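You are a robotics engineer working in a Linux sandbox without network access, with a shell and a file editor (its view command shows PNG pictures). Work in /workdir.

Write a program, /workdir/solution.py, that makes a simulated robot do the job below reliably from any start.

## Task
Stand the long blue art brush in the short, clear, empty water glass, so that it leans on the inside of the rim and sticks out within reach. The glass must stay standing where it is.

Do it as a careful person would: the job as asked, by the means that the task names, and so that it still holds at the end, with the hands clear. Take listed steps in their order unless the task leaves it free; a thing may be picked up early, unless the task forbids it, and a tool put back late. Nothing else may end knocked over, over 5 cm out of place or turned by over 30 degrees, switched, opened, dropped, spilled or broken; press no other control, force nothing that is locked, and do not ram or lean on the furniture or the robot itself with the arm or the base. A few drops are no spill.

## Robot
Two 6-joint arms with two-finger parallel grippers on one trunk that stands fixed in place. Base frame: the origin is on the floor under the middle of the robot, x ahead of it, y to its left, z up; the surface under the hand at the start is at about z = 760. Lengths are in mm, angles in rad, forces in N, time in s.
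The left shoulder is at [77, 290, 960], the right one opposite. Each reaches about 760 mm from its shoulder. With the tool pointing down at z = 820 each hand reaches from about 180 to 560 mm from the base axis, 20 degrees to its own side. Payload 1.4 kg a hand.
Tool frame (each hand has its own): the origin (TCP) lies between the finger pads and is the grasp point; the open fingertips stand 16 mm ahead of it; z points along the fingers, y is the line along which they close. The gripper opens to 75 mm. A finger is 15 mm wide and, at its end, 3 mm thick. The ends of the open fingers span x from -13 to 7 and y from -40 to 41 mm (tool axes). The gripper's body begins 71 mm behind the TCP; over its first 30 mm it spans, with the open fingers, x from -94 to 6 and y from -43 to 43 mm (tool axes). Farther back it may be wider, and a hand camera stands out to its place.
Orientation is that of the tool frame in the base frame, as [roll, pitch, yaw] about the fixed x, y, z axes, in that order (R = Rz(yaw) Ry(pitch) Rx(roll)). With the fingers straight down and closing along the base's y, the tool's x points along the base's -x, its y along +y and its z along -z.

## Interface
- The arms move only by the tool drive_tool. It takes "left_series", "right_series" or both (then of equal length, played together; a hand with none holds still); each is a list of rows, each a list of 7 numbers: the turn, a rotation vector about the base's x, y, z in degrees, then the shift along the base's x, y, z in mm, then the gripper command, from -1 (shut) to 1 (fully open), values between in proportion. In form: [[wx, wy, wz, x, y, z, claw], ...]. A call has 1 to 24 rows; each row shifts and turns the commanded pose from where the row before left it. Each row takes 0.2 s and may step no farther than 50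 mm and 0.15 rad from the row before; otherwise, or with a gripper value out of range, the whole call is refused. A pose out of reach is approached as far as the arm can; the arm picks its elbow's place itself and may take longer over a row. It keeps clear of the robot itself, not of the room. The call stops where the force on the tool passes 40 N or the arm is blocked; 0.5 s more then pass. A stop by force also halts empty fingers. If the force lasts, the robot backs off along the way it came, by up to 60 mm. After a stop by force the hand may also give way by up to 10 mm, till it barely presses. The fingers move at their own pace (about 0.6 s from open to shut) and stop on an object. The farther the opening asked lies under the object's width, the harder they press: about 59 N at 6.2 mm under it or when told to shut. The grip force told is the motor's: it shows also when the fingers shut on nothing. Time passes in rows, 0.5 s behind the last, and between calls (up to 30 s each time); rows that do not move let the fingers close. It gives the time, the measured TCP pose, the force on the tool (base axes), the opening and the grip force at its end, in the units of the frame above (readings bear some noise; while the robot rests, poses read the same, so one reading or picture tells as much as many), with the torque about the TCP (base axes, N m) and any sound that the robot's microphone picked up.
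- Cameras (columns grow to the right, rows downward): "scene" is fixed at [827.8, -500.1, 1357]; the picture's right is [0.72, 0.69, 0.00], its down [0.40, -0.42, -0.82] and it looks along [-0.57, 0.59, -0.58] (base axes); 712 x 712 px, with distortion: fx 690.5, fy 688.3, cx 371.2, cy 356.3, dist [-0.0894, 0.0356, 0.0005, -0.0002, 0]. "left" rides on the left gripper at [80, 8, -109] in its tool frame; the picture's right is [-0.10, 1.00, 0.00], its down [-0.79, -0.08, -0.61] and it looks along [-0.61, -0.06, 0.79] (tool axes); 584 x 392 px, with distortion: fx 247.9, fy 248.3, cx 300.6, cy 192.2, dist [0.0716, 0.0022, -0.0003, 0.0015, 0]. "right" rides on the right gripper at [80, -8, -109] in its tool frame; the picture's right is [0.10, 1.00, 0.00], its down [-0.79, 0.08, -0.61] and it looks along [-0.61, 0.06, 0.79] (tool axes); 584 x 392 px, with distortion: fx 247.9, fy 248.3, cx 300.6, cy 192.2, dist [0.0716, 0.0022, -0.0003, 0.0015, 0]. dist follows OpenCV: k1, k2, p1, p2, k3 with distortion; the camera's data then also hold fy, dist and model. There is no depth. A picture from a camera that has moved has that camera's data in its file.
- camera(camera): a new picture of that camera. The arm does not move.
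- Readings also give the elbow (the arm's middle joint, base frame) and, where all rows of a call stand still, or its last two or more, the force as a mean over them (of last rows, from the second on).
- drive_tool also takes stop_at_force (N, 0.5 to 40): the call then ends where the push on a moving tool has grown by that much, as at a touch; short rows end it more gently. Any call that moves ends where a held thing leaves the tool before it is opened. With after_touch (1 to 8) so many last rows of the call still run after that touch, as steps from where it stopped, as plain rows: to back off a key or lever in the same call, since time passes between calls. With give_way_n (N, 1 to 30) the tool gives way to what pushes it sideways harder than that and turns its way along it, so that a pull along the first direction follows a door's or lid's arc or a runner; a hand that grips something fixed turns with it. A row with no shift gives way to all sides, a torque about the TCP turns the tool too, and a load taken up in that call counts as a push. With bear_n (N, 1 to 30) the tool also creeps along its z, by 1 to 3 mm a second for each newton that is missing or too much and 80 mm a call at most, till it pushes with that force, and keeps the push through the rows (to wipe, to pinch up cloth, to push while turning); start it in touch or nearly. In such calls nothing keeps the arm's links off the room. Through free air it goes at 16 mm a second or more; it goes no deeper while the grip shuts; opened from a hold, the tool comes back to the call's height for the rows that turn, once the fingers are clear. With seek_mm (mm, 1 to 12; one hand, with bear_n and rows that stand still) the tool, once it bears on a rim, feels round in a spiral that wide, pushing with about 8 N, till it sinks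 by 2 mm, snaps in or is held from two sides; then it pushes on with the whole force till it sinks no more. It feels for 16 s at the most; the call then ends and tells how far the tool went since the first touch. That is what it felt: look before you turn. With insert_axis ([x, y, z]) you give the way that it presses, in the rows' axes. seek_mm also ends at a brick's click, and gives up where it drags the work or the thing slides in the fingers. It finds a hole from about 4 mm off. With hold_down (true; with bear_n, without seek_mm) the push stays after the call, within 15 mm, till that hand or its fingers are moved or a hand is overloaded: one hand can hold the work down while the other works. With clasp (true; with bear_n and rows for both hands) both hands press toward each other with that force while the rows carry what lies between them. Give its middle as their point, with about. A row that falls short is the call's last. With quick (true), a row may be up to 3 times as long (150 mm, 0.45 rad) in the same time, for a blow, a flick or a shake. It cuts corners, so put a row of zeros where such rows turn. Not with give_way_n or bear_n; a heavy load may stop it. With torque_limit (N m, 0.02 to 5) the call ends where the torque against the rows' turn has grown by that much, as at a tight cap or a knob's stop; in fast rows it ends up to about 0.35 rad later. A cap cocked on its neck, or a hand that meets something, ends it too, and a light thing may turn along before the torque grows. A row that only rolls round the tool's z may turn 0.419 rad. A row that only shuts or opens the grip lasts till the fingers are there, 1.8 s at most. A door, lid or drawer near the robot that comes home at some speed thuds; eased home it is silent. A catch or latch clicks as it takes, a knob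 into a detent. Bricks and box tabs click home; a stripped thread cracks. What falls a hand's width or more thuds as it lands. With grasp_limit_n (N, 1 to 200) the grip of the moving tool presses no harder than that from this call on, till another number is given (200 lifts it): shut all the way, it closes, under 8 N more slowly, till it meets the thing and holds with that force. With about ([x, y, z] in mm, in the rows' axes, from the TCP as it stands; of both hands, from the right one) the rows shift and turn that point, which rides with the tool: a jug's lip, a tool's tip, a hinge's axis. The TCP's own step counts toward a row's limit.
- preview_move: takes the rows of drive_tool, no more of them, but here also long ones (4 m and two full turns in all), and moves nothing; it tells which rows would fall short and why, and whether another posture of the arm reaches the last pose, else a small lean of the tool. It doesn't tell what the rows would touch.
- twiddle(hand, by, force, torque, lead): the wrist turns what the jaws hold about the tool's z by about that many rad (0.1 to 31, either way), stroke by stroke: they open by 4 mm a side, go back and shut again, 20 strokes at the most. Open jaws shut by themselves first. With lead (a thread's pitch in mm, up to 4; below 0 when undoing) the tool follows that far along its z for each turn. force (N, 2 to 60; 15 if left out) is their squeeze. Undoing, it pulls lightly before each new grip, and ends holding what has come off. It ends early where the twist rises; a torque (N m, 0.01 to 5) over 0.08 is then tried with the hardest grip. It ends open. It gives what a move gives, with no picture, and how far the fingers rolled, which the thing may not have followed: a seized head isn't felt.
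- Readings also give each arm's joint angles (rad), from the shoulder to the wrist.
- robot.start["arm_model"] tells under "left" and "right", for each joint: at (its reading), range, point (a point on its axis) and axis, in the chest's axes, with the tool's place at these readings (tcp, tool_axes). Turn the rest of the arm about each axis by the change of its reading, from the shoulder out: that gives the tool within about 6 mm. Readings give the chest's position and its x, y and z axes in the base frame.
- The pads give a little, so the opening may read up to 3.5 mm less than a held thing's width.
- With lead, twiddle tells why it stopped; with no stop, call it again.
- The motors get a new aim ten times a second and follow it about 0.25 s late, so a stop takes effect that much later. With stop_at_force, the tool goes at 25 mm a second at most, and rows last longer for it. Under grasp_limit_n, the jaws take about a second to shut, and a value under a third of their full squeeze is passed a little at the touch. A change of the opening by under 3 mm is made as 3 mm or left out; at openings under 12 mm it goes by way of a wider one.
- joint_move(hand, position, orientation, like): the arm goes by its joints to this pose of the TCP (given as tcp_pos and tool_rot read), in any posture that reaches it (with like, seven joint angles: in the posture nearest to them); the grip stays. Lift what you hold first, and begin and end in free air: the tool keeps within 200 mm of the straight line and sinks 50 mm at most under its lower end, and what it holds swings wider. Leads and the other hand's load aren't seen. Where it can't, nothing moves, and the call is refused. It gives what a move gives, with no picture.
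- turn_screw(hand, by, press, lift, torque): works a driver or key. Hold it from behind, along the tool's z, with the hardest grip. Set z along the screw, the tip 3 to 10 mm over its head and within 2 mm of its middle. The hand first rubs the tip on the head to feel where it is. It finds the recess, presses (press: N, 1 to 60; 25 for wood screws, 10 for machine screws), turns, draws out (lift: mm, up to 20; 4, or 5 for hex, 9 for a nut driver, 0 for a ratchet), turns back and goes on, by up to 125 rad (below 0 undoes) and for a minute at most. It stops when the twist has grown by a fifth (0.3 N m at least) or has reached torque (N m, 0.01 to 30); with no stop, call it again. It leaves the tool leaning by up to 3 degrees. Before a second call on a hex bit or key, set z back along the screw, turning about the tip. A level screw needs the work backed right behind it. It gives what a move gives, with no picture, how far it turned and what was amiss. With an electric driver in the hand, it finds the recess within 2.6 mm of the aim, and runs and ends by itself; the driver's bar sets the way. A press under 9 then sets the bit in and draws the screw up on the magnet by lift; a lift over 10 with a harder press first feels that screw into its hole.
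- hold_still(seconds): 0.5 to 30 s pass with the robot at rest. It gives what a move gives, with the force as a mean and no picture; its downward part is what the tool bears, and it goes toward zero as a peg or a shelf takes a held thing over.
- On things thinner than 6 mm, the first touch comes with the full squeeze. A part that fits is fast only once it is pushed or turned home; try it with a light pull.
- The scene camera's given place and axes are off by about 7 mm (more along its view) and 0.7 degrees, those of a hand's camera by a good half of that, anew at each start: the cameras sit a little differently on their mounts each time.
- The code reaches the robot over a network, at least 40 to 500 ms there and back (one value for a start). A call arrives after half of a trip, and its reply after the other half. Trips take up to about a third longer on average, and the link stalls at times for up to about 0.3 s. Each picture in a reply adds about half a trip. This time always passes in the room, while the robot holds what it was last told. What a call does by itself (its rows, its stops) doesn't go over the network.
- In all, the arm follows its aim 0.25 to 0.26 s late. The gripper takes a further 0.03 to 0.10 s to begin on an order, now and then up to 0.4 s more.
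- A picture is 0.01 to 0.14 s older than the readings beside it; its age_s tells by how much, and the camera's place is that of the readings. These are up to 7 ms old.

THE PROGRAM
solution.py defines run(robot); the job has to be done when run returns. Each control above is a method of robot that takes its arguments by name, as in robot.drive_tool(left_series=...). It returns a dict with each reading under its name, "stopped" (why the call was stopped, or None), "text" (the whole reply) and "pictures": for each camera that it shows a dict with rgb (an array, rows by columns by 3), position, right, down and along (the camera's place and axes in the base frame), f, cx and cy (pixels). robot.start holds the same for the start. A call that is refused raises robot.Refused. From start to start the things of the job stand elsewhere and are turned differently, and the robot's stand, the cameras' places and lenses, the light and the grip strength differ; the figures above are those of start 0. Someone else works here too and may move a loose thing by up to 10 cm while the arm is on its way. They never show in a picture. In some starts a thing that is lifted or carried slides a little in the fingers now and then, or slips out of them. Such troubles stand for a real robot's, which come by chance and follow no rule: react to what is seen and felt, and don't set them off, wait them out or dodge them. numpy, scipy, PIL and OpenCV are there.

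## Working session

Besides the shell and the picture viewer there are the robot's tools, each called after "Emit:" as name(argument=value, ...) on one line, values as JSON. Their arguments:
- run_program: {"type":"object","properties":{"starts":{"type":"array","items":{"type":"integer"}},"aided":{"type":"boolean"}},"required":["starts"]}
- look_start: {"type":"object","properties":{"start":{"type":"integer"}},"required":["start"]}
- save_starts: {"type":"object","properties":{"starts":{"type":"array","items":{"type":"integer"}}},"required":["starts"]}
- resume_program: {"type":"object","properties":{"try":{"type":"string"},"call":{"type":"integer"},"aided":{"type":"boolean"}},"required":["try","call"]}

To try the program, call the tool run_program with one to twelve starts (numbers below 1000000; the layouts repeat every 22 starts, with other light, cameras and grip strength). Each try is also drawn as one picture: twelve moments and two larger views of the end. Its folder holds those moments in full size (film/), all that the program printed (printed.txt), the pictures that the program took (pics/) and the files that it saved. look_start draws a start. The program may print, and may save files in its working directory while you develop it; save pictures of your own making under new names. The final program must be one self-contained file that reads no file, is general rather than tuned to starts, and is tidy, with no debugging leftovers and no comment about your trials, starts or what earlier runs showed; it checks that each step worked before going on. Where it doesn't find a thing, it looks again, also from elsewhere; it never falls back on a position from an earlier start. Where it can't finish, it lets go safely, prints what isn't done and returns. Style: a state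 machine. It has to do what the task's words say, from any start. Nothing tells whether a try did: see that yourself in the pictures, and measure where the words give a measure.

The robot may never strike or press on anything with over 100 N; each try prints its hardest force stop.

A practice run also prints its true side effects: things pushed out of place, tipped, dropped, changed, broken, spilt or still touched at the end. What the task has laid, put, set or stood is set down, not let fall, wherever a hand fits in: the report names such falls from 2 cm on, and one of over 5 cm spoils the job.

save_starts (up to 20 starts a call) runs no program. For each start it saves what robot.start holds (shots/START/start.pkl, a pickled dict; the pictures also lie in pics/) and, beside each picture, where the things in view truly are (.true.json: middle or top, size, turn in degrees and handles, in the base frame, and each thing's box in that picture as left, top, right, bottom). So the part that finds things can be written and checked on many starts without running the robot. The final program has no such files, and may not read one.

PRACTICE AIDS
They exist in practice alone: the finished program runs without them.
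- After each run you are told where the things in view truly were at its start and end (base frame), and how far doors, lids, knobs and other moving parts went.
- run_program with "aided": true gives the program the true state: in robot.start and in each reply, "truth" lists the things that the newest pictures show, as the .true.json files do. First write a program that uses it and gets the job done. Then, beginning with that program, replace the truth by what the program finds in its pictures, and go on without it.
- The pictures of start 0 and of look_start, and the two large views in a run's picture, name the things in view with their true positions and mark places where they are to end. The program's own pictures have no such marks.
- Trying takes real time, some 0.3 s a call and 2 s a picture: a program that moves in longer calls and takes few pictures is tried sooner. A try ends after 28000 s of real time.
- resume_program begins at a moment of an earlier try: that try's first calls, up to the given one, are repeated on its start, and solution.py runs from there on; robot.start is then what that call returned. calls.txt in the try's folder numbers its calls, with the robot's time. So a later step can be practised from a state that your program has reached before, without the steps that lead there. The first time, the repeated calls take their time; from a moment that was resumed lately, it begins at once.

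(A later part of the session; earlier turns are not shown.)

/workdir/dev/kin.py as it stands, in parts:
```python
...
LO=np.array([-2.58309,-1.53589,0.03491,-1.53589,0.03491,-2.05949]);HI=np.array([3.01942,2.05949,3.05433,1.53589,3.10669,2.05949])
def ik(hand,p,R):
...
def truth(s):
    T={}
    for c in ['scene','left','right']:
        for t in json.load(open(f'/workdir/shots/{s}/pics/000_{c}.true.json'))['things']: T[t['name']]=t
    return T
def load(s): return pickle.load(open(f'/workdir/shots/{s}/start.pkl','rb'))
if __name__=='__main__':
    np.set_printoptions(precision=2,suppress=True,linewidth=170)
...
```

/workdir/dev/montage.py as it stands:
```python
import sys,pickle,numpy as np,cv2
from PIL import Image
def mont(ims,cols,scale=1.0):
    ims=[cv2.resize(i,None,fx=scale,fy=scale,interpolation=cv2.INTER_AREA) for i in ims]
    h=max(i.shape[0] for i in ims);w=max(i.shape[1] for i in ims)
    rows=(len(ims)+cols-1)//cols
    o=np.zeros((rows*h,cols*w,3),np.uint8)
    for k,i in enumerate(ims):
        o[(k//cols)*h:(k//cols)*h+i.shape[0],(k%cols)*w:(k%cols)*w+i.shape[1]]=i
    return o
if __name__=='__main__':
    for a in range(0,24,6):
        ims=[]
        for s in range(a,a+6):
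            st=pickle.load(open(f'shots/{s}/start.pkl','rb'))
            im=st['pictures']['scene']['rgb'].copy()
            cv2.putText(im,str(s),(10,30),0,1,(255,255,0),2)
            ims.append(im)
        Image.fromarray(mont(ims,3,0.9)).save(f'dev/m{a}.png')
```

Emit:
run_program(starts=[15], aided=true)

```text
start 15: the program ran to its end; ended at 32 s after 28 calls; force stops 0; side effects: none; picture: runs/003_start15/film.png
truly, at the start (base frame, mm): art brush middle [532.0, 144.0, 765.0], turned -13.0 degrees; water jar top [422.0, -37.0, 769.0], turned 78.0 degrees; brush water glass middle [422.0, -37.0, 815.0], turned 78.0 degrees; pink dye pad lid middle [483.0, -280.0, 778.0], turned -111.0 degrees; yellow blending tool middle [357.0, -364.0, 796.0], turned -135.0 degrees; pink dye ink pad middle [483.0, -280.0, 773.0], turned -111.0 degrees; coral dye pad lid middle [468.0, -318.0, 778.0], turned -111.0 degrees; coral dye ink pad middle [468.0, -318.0, 773.0], turned -111.0 degrees; pink blending tool middle [407.0, -414.0, 796.0], turned -135.0 degrees; wooden stamp middle [269.0, -417.0, 772.0], turned -127.0 degrees; orange card flap middle [608.0, -219.0, 768.0], turned to -0.0 degrees (shut 0.0, open 178.0); wooden stamp middle [325.0, -453.0, 772.0], turned -141.0 degrees; yellow pigment pad lid middle [567.0, -380.0, 815.0], turned -164.0 degrees; yellow pigment ink pad middle [567.0, -380.0, 809.0], turned -164.0 degrees; orange greeting card middle [629.0, -258.0, 767.0], turned -156.0 degrees; red pigment pad lid middle [569.0, -379.0, 797.0], turned -159.0 degrees
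truly, at the end (base frame, mm): art brush middle [567.0, 184.0, 765.0], turned -5.0 degrees; water jar top [422.0, -37.0, 769.0], turned 78.0 degrees; brush water glass middle [422.0, -37.0, 815.0], turned 78.0 degrees; pink dye pad lid middle [483.0, -280.0, 778.0], turned -111.0 degrees; yellow blending tool middle [357.0, -364.0, 796.0], turned -135.0 degrees; pink dye ink pad middle [483.0, -280.0, 773.0], turned -111.0 degrees; coral dye pad lid middle [468.0, -318.0, 778.0], turned -111.0 degrees; coral dye ink pad middle [468.0, -318.0, 773.0], turned -111.0 degrees; pink blending tool middle [407.0, -414.0, 796.0], turned -135.0 degrees; wooden stamp middle [269.0, -417.0, 772.0], turned -127.0 degrees; orange card flap middle [608.0, -219.0, 768.0], turned to -0.0 degrees (shut 0.0, open 178.0); wooden stamp middle [325.0, -453.0, 772.0], turned -141.0 degrees; yellow pigment pad lid middle [567.0, -380.0, 815.0], turned -164.0 degrees; yellow pigment ink pad middle [567.0, -380.0, 809.0], turned -164.0 degrees; orange greeting card middle [629.0, -258.0, 767.0], turned -156.0 degrees; red pigment pad lid middle [569.0, -379.0, 797.0], turned -159.0 degrees
truly, parts that move: orange card flap turns from 0 (shut) to 178 (open) degrees: -0 at the start, -0 to -0 on the way, -0 at the end; leaf folder flap turns from 0 (shut) to 178 (open) degrees: -0 at the start, -0 to -0 on the way, -0 at the end; flower folder flap turns from 0 (shut) to 178 (open) degrees: -0 at the start, -0 to -0 on the way, -0 at the end
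ot [-0.3 -0.4  0.3] F [-0.1, 0.6, 1.4] w 75.0 0.1 None []
still t 8.1 p [501.3 150.7 863.6] err [ 1.5 -0.7  8.2] rot [-0.3 -0.4  0.3] F [0.7, 1.0, 1.5] w 75.0 0.1 None []
h40 t 9.2 p [501.9 150.9 823.5] err [ 2.1 -0.5  8.1] rot [-0.3 -0.4  0.1] F [-3.1, 0.5, 2.3] w 38.0 0.0 None []
y+2 t 10.1 p [502.2 152.5 822.7] err [ 2.4 -0.9  7.3] rot [-0.2 -0.5  0.1] F [3.8, -1.2, 0.0] w 38.0 0.1 None []
y+2 t 11.0 p [500.7 153.2 820.7] err [ 0.9 -2.2  5.3] rot [-0.2 -0.4  0.1] F [1.0, -1.1, 1.7] w 38.0 0.0 None []
y+2 t 11.9 p [500.2 154.9 819.4] err [ 0.4 -2.5  4. ] rot [-0.  -0.2  0.2] F [2.0, -1.3, 1.7] w 38.0 0.1 None []
y-2 t 12.8 p [500.3 154.8 819.4] err [ 0.5 -0.6  4. ] rot [-0.  -0.3  0.1] F [-1.5, 0.1, 1.5] w 38.0 0.0 None []
y-2 t 13.7 p [499.8 153.7 819.3] err [-0.   0.3  3.9] rot [-0.  -0.3  0. ] F [-1.8, 0.6, 1.6] w 38.0 0.0 None []
y-2 t 14.6 p [499.8 152.7 819.4] err [-0.   1.3  4. ] rot [-0.1 -0.3 -0. ] F [-2.2, 0.9, 0.9] w 38.0 0.1 None []
h20 t 16.0 p [502.7 151.7 800.9] err [2.9 0.3 5.5] rot [-0.2 -0.4 -0. ] F [1.2, 0.7, 2.0] w 29.9 0.1 None []
down t 17.4 p [502.7 151.1 797.6] err [ 2.9 -0.3  6.2] rot [-0.2 -0.4 -0. ] F [-0.2, 0.2, 1.9] w 29.9 0.1 None []
down t 18.7 p [503.1 151.2 793.7] err [ 3.3 -0.2  6.3] rot [-0.2 -0.4 -0. ] F [0.2, 0.1, 2.1] w 29.9 0.0 None []
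down t 20.0 p [503.2 150.8 790.6] err [ 3.4 -0.6  7.2] rot [-0.2 -0.5 -0. ] F [1.2, -0.5, 1.8] w 29.9 0.0 None []
down t 21.3 p [503.2 150.8 786. ] err [ 3.4 -0.6  6.6] rot [-0.2 -0.5 -0. ] F [1.0, 0.0, 0.9] w 29.9 0.1 None []
down t 22.6 p [503.5 150.6 781.5] err [ 3.7 -0.8  6.1] rot [-0.2 -0.5 -0. ] F [0.5, 0.5, 1.0] w 29.9 0.1 None []
down t 23.9 p [503.5 150.6 777.7] err [ 3.7 -0.8  6.3] rot [-0.2 -0.3 -0. ] F [-0.1, 0.5, 2.2] w 29.9 0.0 None []
down t 25.2 p [503.6 150.4 776.2] err [ 3.8 -1.   8.8] rot [-0.2 -0.5 -0. ] F [-0.7, 1.7, 4.9] w 29.9 0.1 None []
down t 26.5 p [503.5 150.4 775.9] err [ 3.7 -1.  12.5] rot [-0.2 -0.6 -0. ] F [0.2, 1.6, 6.7] w 29.9 0.1 None []
down t 27.9 p [503.6 150.6 775.7] err [ 3.8 -0.8 16.3] rot [-0.2 -0.6 -0. ] F [-0.5, 0.9, 7.4] w 29.9 0.0 None []
shut t 29.6 p [505.4 146.5 775.5] err [ 5.6 -4.9 16.1] rot [-1.2 -1.2 -0.3] F [-1.4, 1.1, 7.2] w 0.0 38.7 None []
up t 30.7 p [495.9 151.1 808.6] err [-3.9 -0.3 -6.8] rot [-0.3  0.9 -0.2] F [-0.8, -0.6, -3.6] w 0.0 37.8 None []
up t 32.0 p [497.3 150.7 887.4] err [-2.5 -0.7 -8. ] rot [-0.1  0.9 -0.2] F [-0.4, 1.2, -3.6] w 0.0 38.4 None []
dict_keys(['stopped', 'text', 'taken', 'truth', 'pictures']) taken
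```

```bash
cd /workdir; ls -R runs/003_start15 | head -40; cut -c1-600 runs/003_start15/printed.txt | head -50; cat runs/003_start15/calls.txt | cut -c1-200 | head
```

```text
runs/003_start15:
calls.txt
film
film.png
log.pkl
pics
printed.txt
solution.py

runs/003_start15/film:
00_0s.png
01_5s.png
02_5s.png
03_11s.png
04_16s.png
05_21s.png
06_21s.png
07_27s.png
08_32s.png
09_32s.png
10_32s.png
11_32s.png

runs/003_start15/pics:
000_left.json
000_left.png
000_right.json
000_right.png
000_scene.json
000_scene.png
034_scene.json
034_scene.png
['Refused', 'start']
zero t 0.8 p [337.3 204.2 960.4] err [0.1 0.1 0. ] rot [-0.1 -0.  -0. ] F [0.6, 0.0, 0.0] w 75.0 0.1 None []
clock: 0.8
left_tcp_pos: [337.3, 204.2, 960.4]
left_tool_rot: [-3.134, 0.0, -3.14]
left_wrist_force: [0.6, 0.0, 0.0]
left_mean force: [-0.19, -0.06, 0.15]
left_ft_torque: [-0.05, 0.02, 0.0]
left_gripper_width: 75.0
left_gripper_force: 0.1
left_joint angles: [0.286, 0.243, 0.0, 1.63, 1.267, 1.566, 0.288]
left_elbow: [139.9, 276.0, 1215.9]
right_tcp_pos: [309.0, -122.2, 960.8]
right_tool_rot: [3.134, -0.004, -3.136]
right_wrist_force: [-0.4, 0.1, 0.0]
right_mean force: [-0.05, 0.15, -0.16]
right_ft_torque: [-0.02, 0.05, 0.02]
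right_gripper_width: 75.0
right_gripper_force: 0.1
right_joint angles: [0.541, 0.272, 0.0, 1.592, 1.278, 1.562, 0.538]
right_elbow: [138.1, -253.1, 1213.9]
left joints allow a turn about the tool's z of: [2.443, -1.745]
chest position: [-0.1, -0.1, 960.1]
chest axes: [[1.0, 0.0, 0.0], [0.0, 1.0, 0.0], [0.0, 0.0, 1.0]]
dict_keys(['stopped', 'text', 'clock', 'left_tcp_pos', 'left_tool_rot', 'left_wrist_force', 'left_mean force', 'left_ft_torque', 'left_gripper_width', 'left_gripper_force', 'left_joint angles', 'left_elbow', 'right_tcp_pos', 'right_tool_rot', 'right_wrist_force', 'right_mean force', 'right_ft_torque', 'right_gripper_width', 'right_gripper_force', 'right_joint angles', 'right_elbow', "left joints allow a turn about the tool's z of", 'chest position', 'chest axes', 'truth', 'pictures'])
zero t 1.8 p [337.3 204.2 960.4] err [0.1 0.1 0. ] rot [-0.1 -0.  -0. ] F [-0.1, 0.7, 0.3] w 75.0 0.1 None []
{'stopped': None, 'text': 'left hand would fall short: row 2 (row 2: joint 4 at its end (1 is at the shoulder); short by 477.0 mm and 0.0 rad; no clear posture reaches the last pose from here)', 'left hand would fall short': 'row 2 (row 2: joint 4 at its end (1 is at the shoulder); short by 477.0 mm and 0.0 rad; no clear posture reaches the last pose from here)', 'truth': [{'name': 'art brush', 'centre': [532.0, 144.0, 765.0], 'size': [225.0, 9.0, 10.0], 'yaw': -13.0, 'tilt': 0, 'foot_top_z': [760.0, 770.0]}, {'name': 'water jar', 'top': [422.0, -37.0, 769.0], 'size': [43.0, 43.0], 'yaw': 78.0
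over t 4.0 p [496.8 152.3 928.5] err [-3.   0.9  3.1] rot [-0.2  0.4  0.5] F [-4.0, 2.4, -1.6] w 75.0 0.1 None []
h80 t 5.4 p [501.5 150.7 864.1] err [ 1.7 -0.7  8.7] rot [-0.3 -0.4  0.3] F [0.7, 0.0, 2.4] w 75.0 0.0 None []
zero t 6.4 p [501.4 150.7 863.7] err [ 1.6 -0.7  8.3] rot [-0.3 -0.4  0.3] F [-0.1, 0.6, 1.4] w 75.0 0.1 None []
still t 8.1 p [501.3 150.7 863.6] err [ 1.5 -0.7  8.2] rot [-0.3 -0.4  0.3] F [0.7, 1.0, 1.5] w 75.0 0.1 None []
h40 t 9.2 p [501.9 150.9 823.5] err [ 2.1 -0.5  8.1] rot [-0.3 -0.4  0.1] F [-3.1, 0.5, 2.3] w 38.0 0.0 None []
y+2 t 10.1 p [502.2 152.5 822.7] err [ 2.4 -0.9  7.3] rot [-0.2 -0.5  0.1] F [3.8, -1.2, 0.0] w 38.0 0.1 None []
y+2 t 11.0 p [500.7 153.2 820.7] err [ 0.9 -2.2  5.3] rot [-0.2 -0.4  0.1] F [1.0, -1.1, 1.7] w 38.0 0.0 None []
y+2 t 11.9 p [500.2 154.9 819.4] err [ 0.4 -2.5  4. ] rot [-0.  -0.2  0.2] F [2.0, -1.3, 1.7] w 38.0 0.1 None []
y-2 t 12.8 p [500.3 154.8 819.4] err [ 0.5 -0.6  4. ] rot [-0.  -0.3  0.1] F [-1.5, 0.1, 1.5] w 38.0 0.0 None []
y-2 t 13.7 p [499.8 153.7 819.3] err [-0.   0.3  3.9] rot [-0.  -0.3  0. ] F [-1.8, 0.6, 1.6] w 38.0 0.0 None []
y-2 t 14.6 p [499.8 152.7 819.4] err [-0.   1.3  4. ] rot [-0.1 -0.3 -0. ] F [-2.2, 0.9, 0.9] w 38.0 0.1 None []
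h20 t 16.0 p [502.7 151.7 800.9] err [2.9 0.3 5.5] rot [-0.2 -0.4 -0. ] F [1.2, 0.7, 2.0] w 29.9 0.1 None []
down t 17.4 p [502.7 151.1 797.6] err [ 2.9 -0.3  6.2] rot [-0.2 -0.4 -0. ] F [-0.2, 0.2, 1.9] w 29.9 0.1 None []
down t 18.7 p [503.1 151.2 793.7] err [ 3.3 -0.2  6.3] rot [-0.2 -0.4 -0. ] F [0.2, 0.1, 2.1] w 29.9 0.0 None []
down t 20.0 p [503.2 150.8 790.6] err [ 3.4 -0.6  7.2] rot [-0.2 -0.5 -0. ] F [1.2, -0.5, 1.8] w 29.9 0.0 None []
down t 21.3 p [503.2 150.8 786. ] err [ 3.4 -0.6  6.6] rot [-0.2 -0.5 -0. ] F [1.0, 0.0, 0.9] w 29.9 0.1 None []
down t 22.6 p [503.5 150.6 781.5] err [ 3.7 -0.8  6.1] rot [-0.2 -0.5 -0. ] F [0.5, 0.5, 1.0] w 29.9 0.1 None []
down t 23.9 p [503.5 150.6 777.7] err [ 3.7 -0.8  6.3] rot [-0.2 -0.3 -0. ] F [-0.1, 0.5, 2.2] w 29.9 0.0 None []
down t 25.2 p [503.6 150.4 776.2] err [ 3.8 -1.   8.8] rot [-0.2 -0.5 -0. ] F [-0.7, 1.7, 4.9] w 29.9 0.1 None []
down t 26.5 p [503.5 150.4 775.9] err [ 3.7 -1.  12.5] rot [-0.2 -0.6 -0. ] F [0.2, 1.6, 6.7] w 29.9 0.1 None []
down t 27.9 p [503.6 150.6 775.7] err [ 3.8 -0.8 16.3] rot [-0.2 -0.6 -0. ] F [-0.5, 0.9, 7.4] w 29.9 0.0 None []
shut t 29.6 p [505.4 146.5 775.5] err [ 5.6 -4.9 16.1] rot [-1.2 -1.2 -0.3] F [-1.4, 1.1, 7.2] w 0.0 38.7 None []
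up t 30.7 p [495.9 151.1 808.6] err [-3.9 -0.3 -6.8] rot [-0.3  0.9 -0.2] F [-0.8, -0.6, -3.6] w 0.0 37.8 None []
1 0.8 s drive_tool
2 1.8 s drive_tool
3 2.0 s preview_move
4 4.0 s drive_tool
5 5.4 s drive_tool
6 6.4 s drive_tool
7 8.1 s hold_still
8 9.2 s drive_tool
9 10.1 s drive_tool
10 11.0 s drive_tool
```

View /workdir/runs/003_start15/film.png

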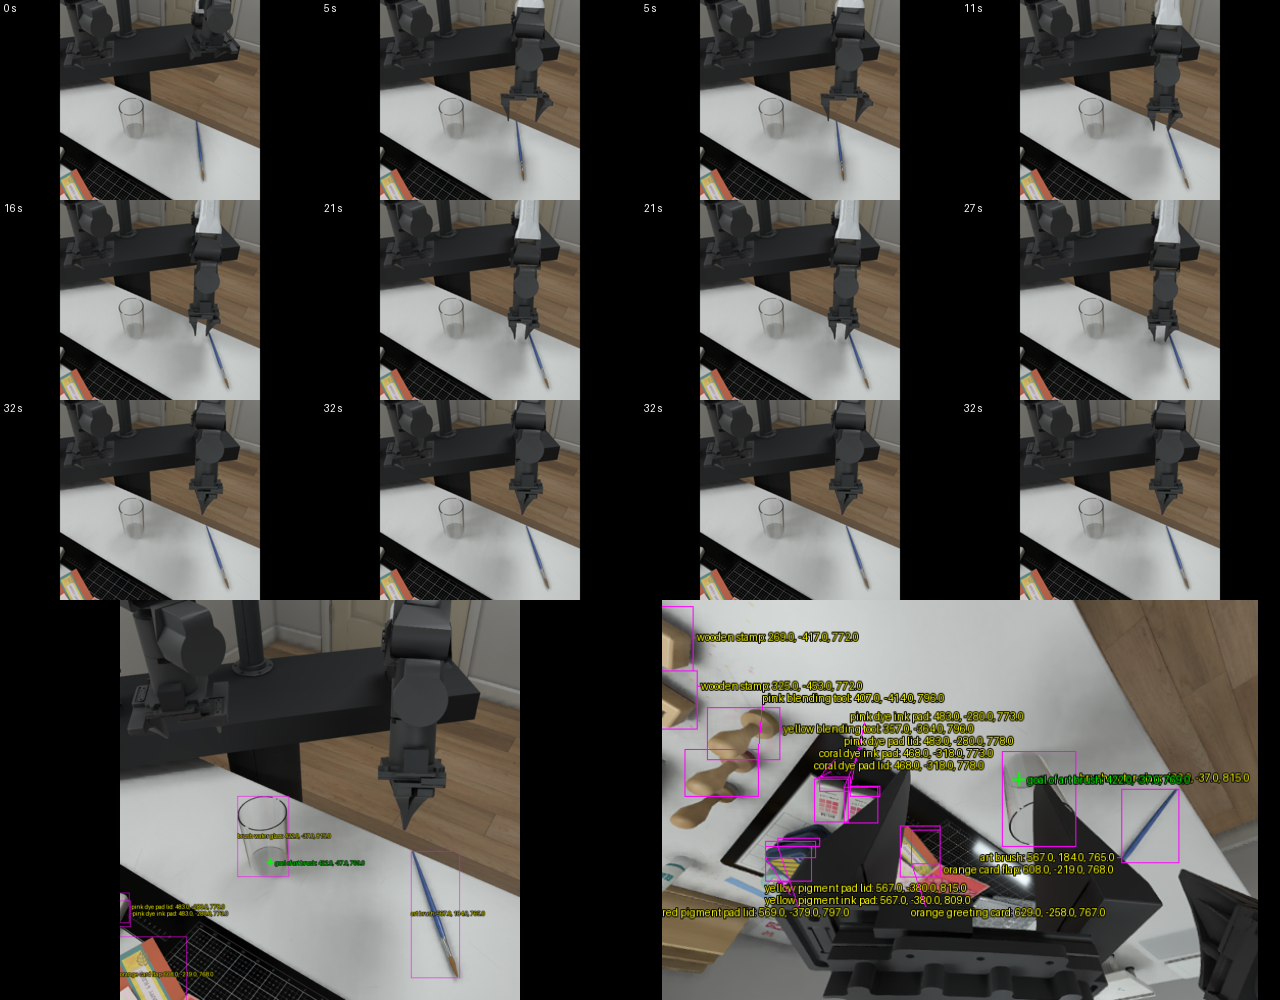

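```bash
cd /workdir && cat > dev/kin2.py <<'E'
import sys;sys.path.insert(0,'dev')
from kin import *
np.set_printoptions(precision=2,suppress=True,linewidth=170)
def frames(psi,lean,sig,case,beta):
    o=np.stack([np.cos(psi),np.sin(psi),0*psi],1)
    up=o*np.sin(lean)+np.array([0,0,1])*np.cos(lean)
    n=o*np.cos(lean)-np.array([0,0,1])*np.sin(lean)
    n=n*np.cos(sig)[:,None]+np.cross(up,n)*np.sin(sig)[:,None]
    x=up if case=='B' else -up
    R=np.stack([x,np.cross(n,x),n],2)@Rot.from_euler('y',-beta,degrees=True).as_matrix()
    return o,up,R
for s in range(22):
    T=truth(s);G=np.array(T['brush water glass']['centre']);G[2]=769
    out=f'{s:2d} {np.hypot(G[0]-60,G[1]-300):.0f}'
    for case,beta in(('B',30),('B',15),('A',30),('A',15),('A',0),('A',-15)):
      out+=f' |{case}{beta}'
      for sg in (0,45,90):
        psi,sig=[a.ravel() for a in np.meshgrid(np.radians(np.arange(-180,180,5.)),np.radians([sg,-sg]))]
        o,up,R=frames(psi,np.radians(20),sig,case,beta)
        p=G-o*15+up*145-R[:,:,2]*12
        ok=np.ones(len(p),bool)
        for dp in (0*o,o*15+[0,0,125]):
            q,m=ik('left',p+dp,R);ok&=(m>10)&(np.minimum(q-LO,HI-q).min(1)>0.12)
        out+=' %2d'%(ok.sum()//(2 if sg==0 else 1))
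    print(out)
E
python3 dev/kin2.py
```

```text
 0 561 |B30  0  5  7 |B15  0  6  5 |A30  0  0  0 |A15 27 52  0 |A0 25 51 50 |A-15 15 42 50
 1 465 |B30  3 10 10 |B15  5 10  7 |A30  0  0  0 |A15 26 22  0 |A0 30 58 17 |A-15 29 56 54
 2 587 |B30  0  2  6 |B15  0  4  2 |A30 16  0  0 |A15 27 53  0 |A0 21 48 50 |A-15  5 36 48
 3 492 |B30  2 10 10 |B15  4  8  5 |A30  0  0  0 |A15 26 38  0 |A0 30 57 27 |A-15 27 53 53
 4 620 |B30  0  0  4 |B15  0  0  2 |A30 26 12  0 |A15 25 50 10 |A0 17 42 48 |A-15  0 26 44
 5 510 |B30  0  9 10 |B15  4  7  6 |A30  0  0  0 |A15 27 51  0 |A0 29 56 35 |A-15 25 51 54
 6 613 |B30  0  0  4 |B15  0  0  3 |A30 26 10  0 |A15 26 49  8 |A0 18 44 48 |A-15  0 28 45
 7 462 |B30  4 10 12 |B15  5  8  8 |A30  0  0  0 |A15 26 21  0 |A0 30 58 15 |A-15 28 56 54
 8 499 |B30  1  9 10 |B15  4  7  6 |A30  0  0  0 |A15 27 46  0 |A0 29 57 30 |A-15 26 52 53
 9 502 |B30  1 10  8 |B15  3  8  5 |A30  0  0  0 |A15 26 50  0 |A0 30 56 30 |A-15 26 52 52
10 528 |B30  0  8  8 |B15  2  7  4 |A30  0  0  0 |A15 27 51  0 |A0 28 54 49 |A-15 22 49 52
11 532 |B30  0  8  9 |B15  1  7  6 |A30  0  0  0 |A15 27 51  0 |A0 27 55 49 |A-15 21 48 52
12 540 |B30  0  6  9 |B15  1  6  6 |A30  0  0  0 |A15 27 52  0 |A0 27 54 50 |A-15 19 46 52
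13 492 |B30  2  9 10 |B15  4  8  6 |A30  0  0  0 |A15 27 38  0 |A0 29 57 26 |A-15 27 53 53
14 443 |B30  4 12 10 |B15  6 12 10 |A30  0  0  0 |A15 25 12  0 |A0 31 56 12 |A-15 29 58 54
15 495 |B30  1 10  9 |B15  4  8  6 |A30  0  0  0 |A15 26 39  0 |A0 30 56 28 |A-15 26 52 53
16 450 |B30  5 10 12 |B15  5 10  8 |A30  0  0  0 |A15 26 15  0 |A0 30 58 11 |A-15 30 56 54
17 444 |B30  4 12 11 |B15  6 11  7 |A30  0  0  0 |A15 26 12  0 |A0 30 58 12 |A-15 29 58 53
18 436 |B30  6 12 12 |B15  6 11  7 |A30  0  0  0 |A15 26 11  0 |A0 30 58  9 |A-15 30 58 53
19 476 |B30  4 10 10 |B15  4  8  8 |A30  0  0  0 |A15 26 28  0 |A0 30 57 20 |A-15 28 54 54
20 483 |B30  2 10 10 |B15  4  9  6 |A30  0  0  0 |A15 27 32  0 |A0 29 58 22 |A-15 27 54 53
21 479 |B30  2 11 10 |B15  4 10  6 |A30  0  0  0 |A15 27 29  0 |A0 29 58 22 |A-15 28 55 53
```

```bash
cd /workdir && cat > dev/look1.py <<'E'
import sys;sys.path.insert(0,'dev')
from kin import *
import cv2
from PIL import Image
from montage import mont
def project(c,P):
    d=P-c['position'];z=d@c['along'];x=d@c['right']/z;y=d@c['down']/z
    k1,k2,p1,p2,k3=c['dist'];r2=x*x+y*y;f=1+r2*(k1+r2*(k2+r2*k3))
    return np.stack([c['f']*(x*f+2*p1*x*y+p2*(r2+2*x*x))+c['cx'],c['fy']*(y*f+p1*(r2+2*y*y)+2*p2*x*y)+c['cy']],-1)
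if __name__=='__main__':
  ims=[]
  for s in (0,1,2,6,7,8,13,14,17,21,29,30):
    c=load(s)['pictures']['scene'];b=truth(s)['art brush'];y=np.radians(b['yaw']);u=np.array([np.cos(y),np.sin(y),0]);v=np.array([-u[1],u[0],0])
    S,Tt=np.meshgrid(np.arange(-150,150,1/3),np.arange(-30,30,1/3))
    uv=project(c,np.array(b['centre'])+S[...,None]*u+Tt[...,None]*v).astype(np.float32)
    im=cv2.remap(c['rgb'],uv[...,0],uv[...,1],cv2.INTER_CUBIC)
    for k in range(-150,150,10): cv2.line(im,(int((k+150)*3),0),(int((k+150)*3),8 if k%50 else 20),(255,0,0))
    cv2.putText(im,str(s),(5,170),0,1,(255,255,0),2)
    ims.append(im)
  Image.fromarray(mont(ims,2)).save('dev/a.png')
  ims=[]
  for s,cam in ((7,'scene'),(6,'scene'),(14,'scene'),(11,'scene'),(8,'scene'),(0,'right'),(7,'right'),(13,'right'),(28,'right'),(17,'right')):
    c=load(s)['pictures'][cam];g=np.array(truth(s)['brush water glass']['centre'])
    uv=project(c,g);h=int(85*c['f']/((g-c['position'])@c['along']))
    im=cv2.getRectSubPix(c['rgb'],(2*h,2*h),tuple(map(float,uv)))
    ims.append(cv2.resize(im,(380,380),interpolation=cv2.INTER_CUBIC))
  Image.fromarray(mont(ims,5)).save('dev/b.png')
E
python3 dev/look1.py
```

```text
(no output)
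```

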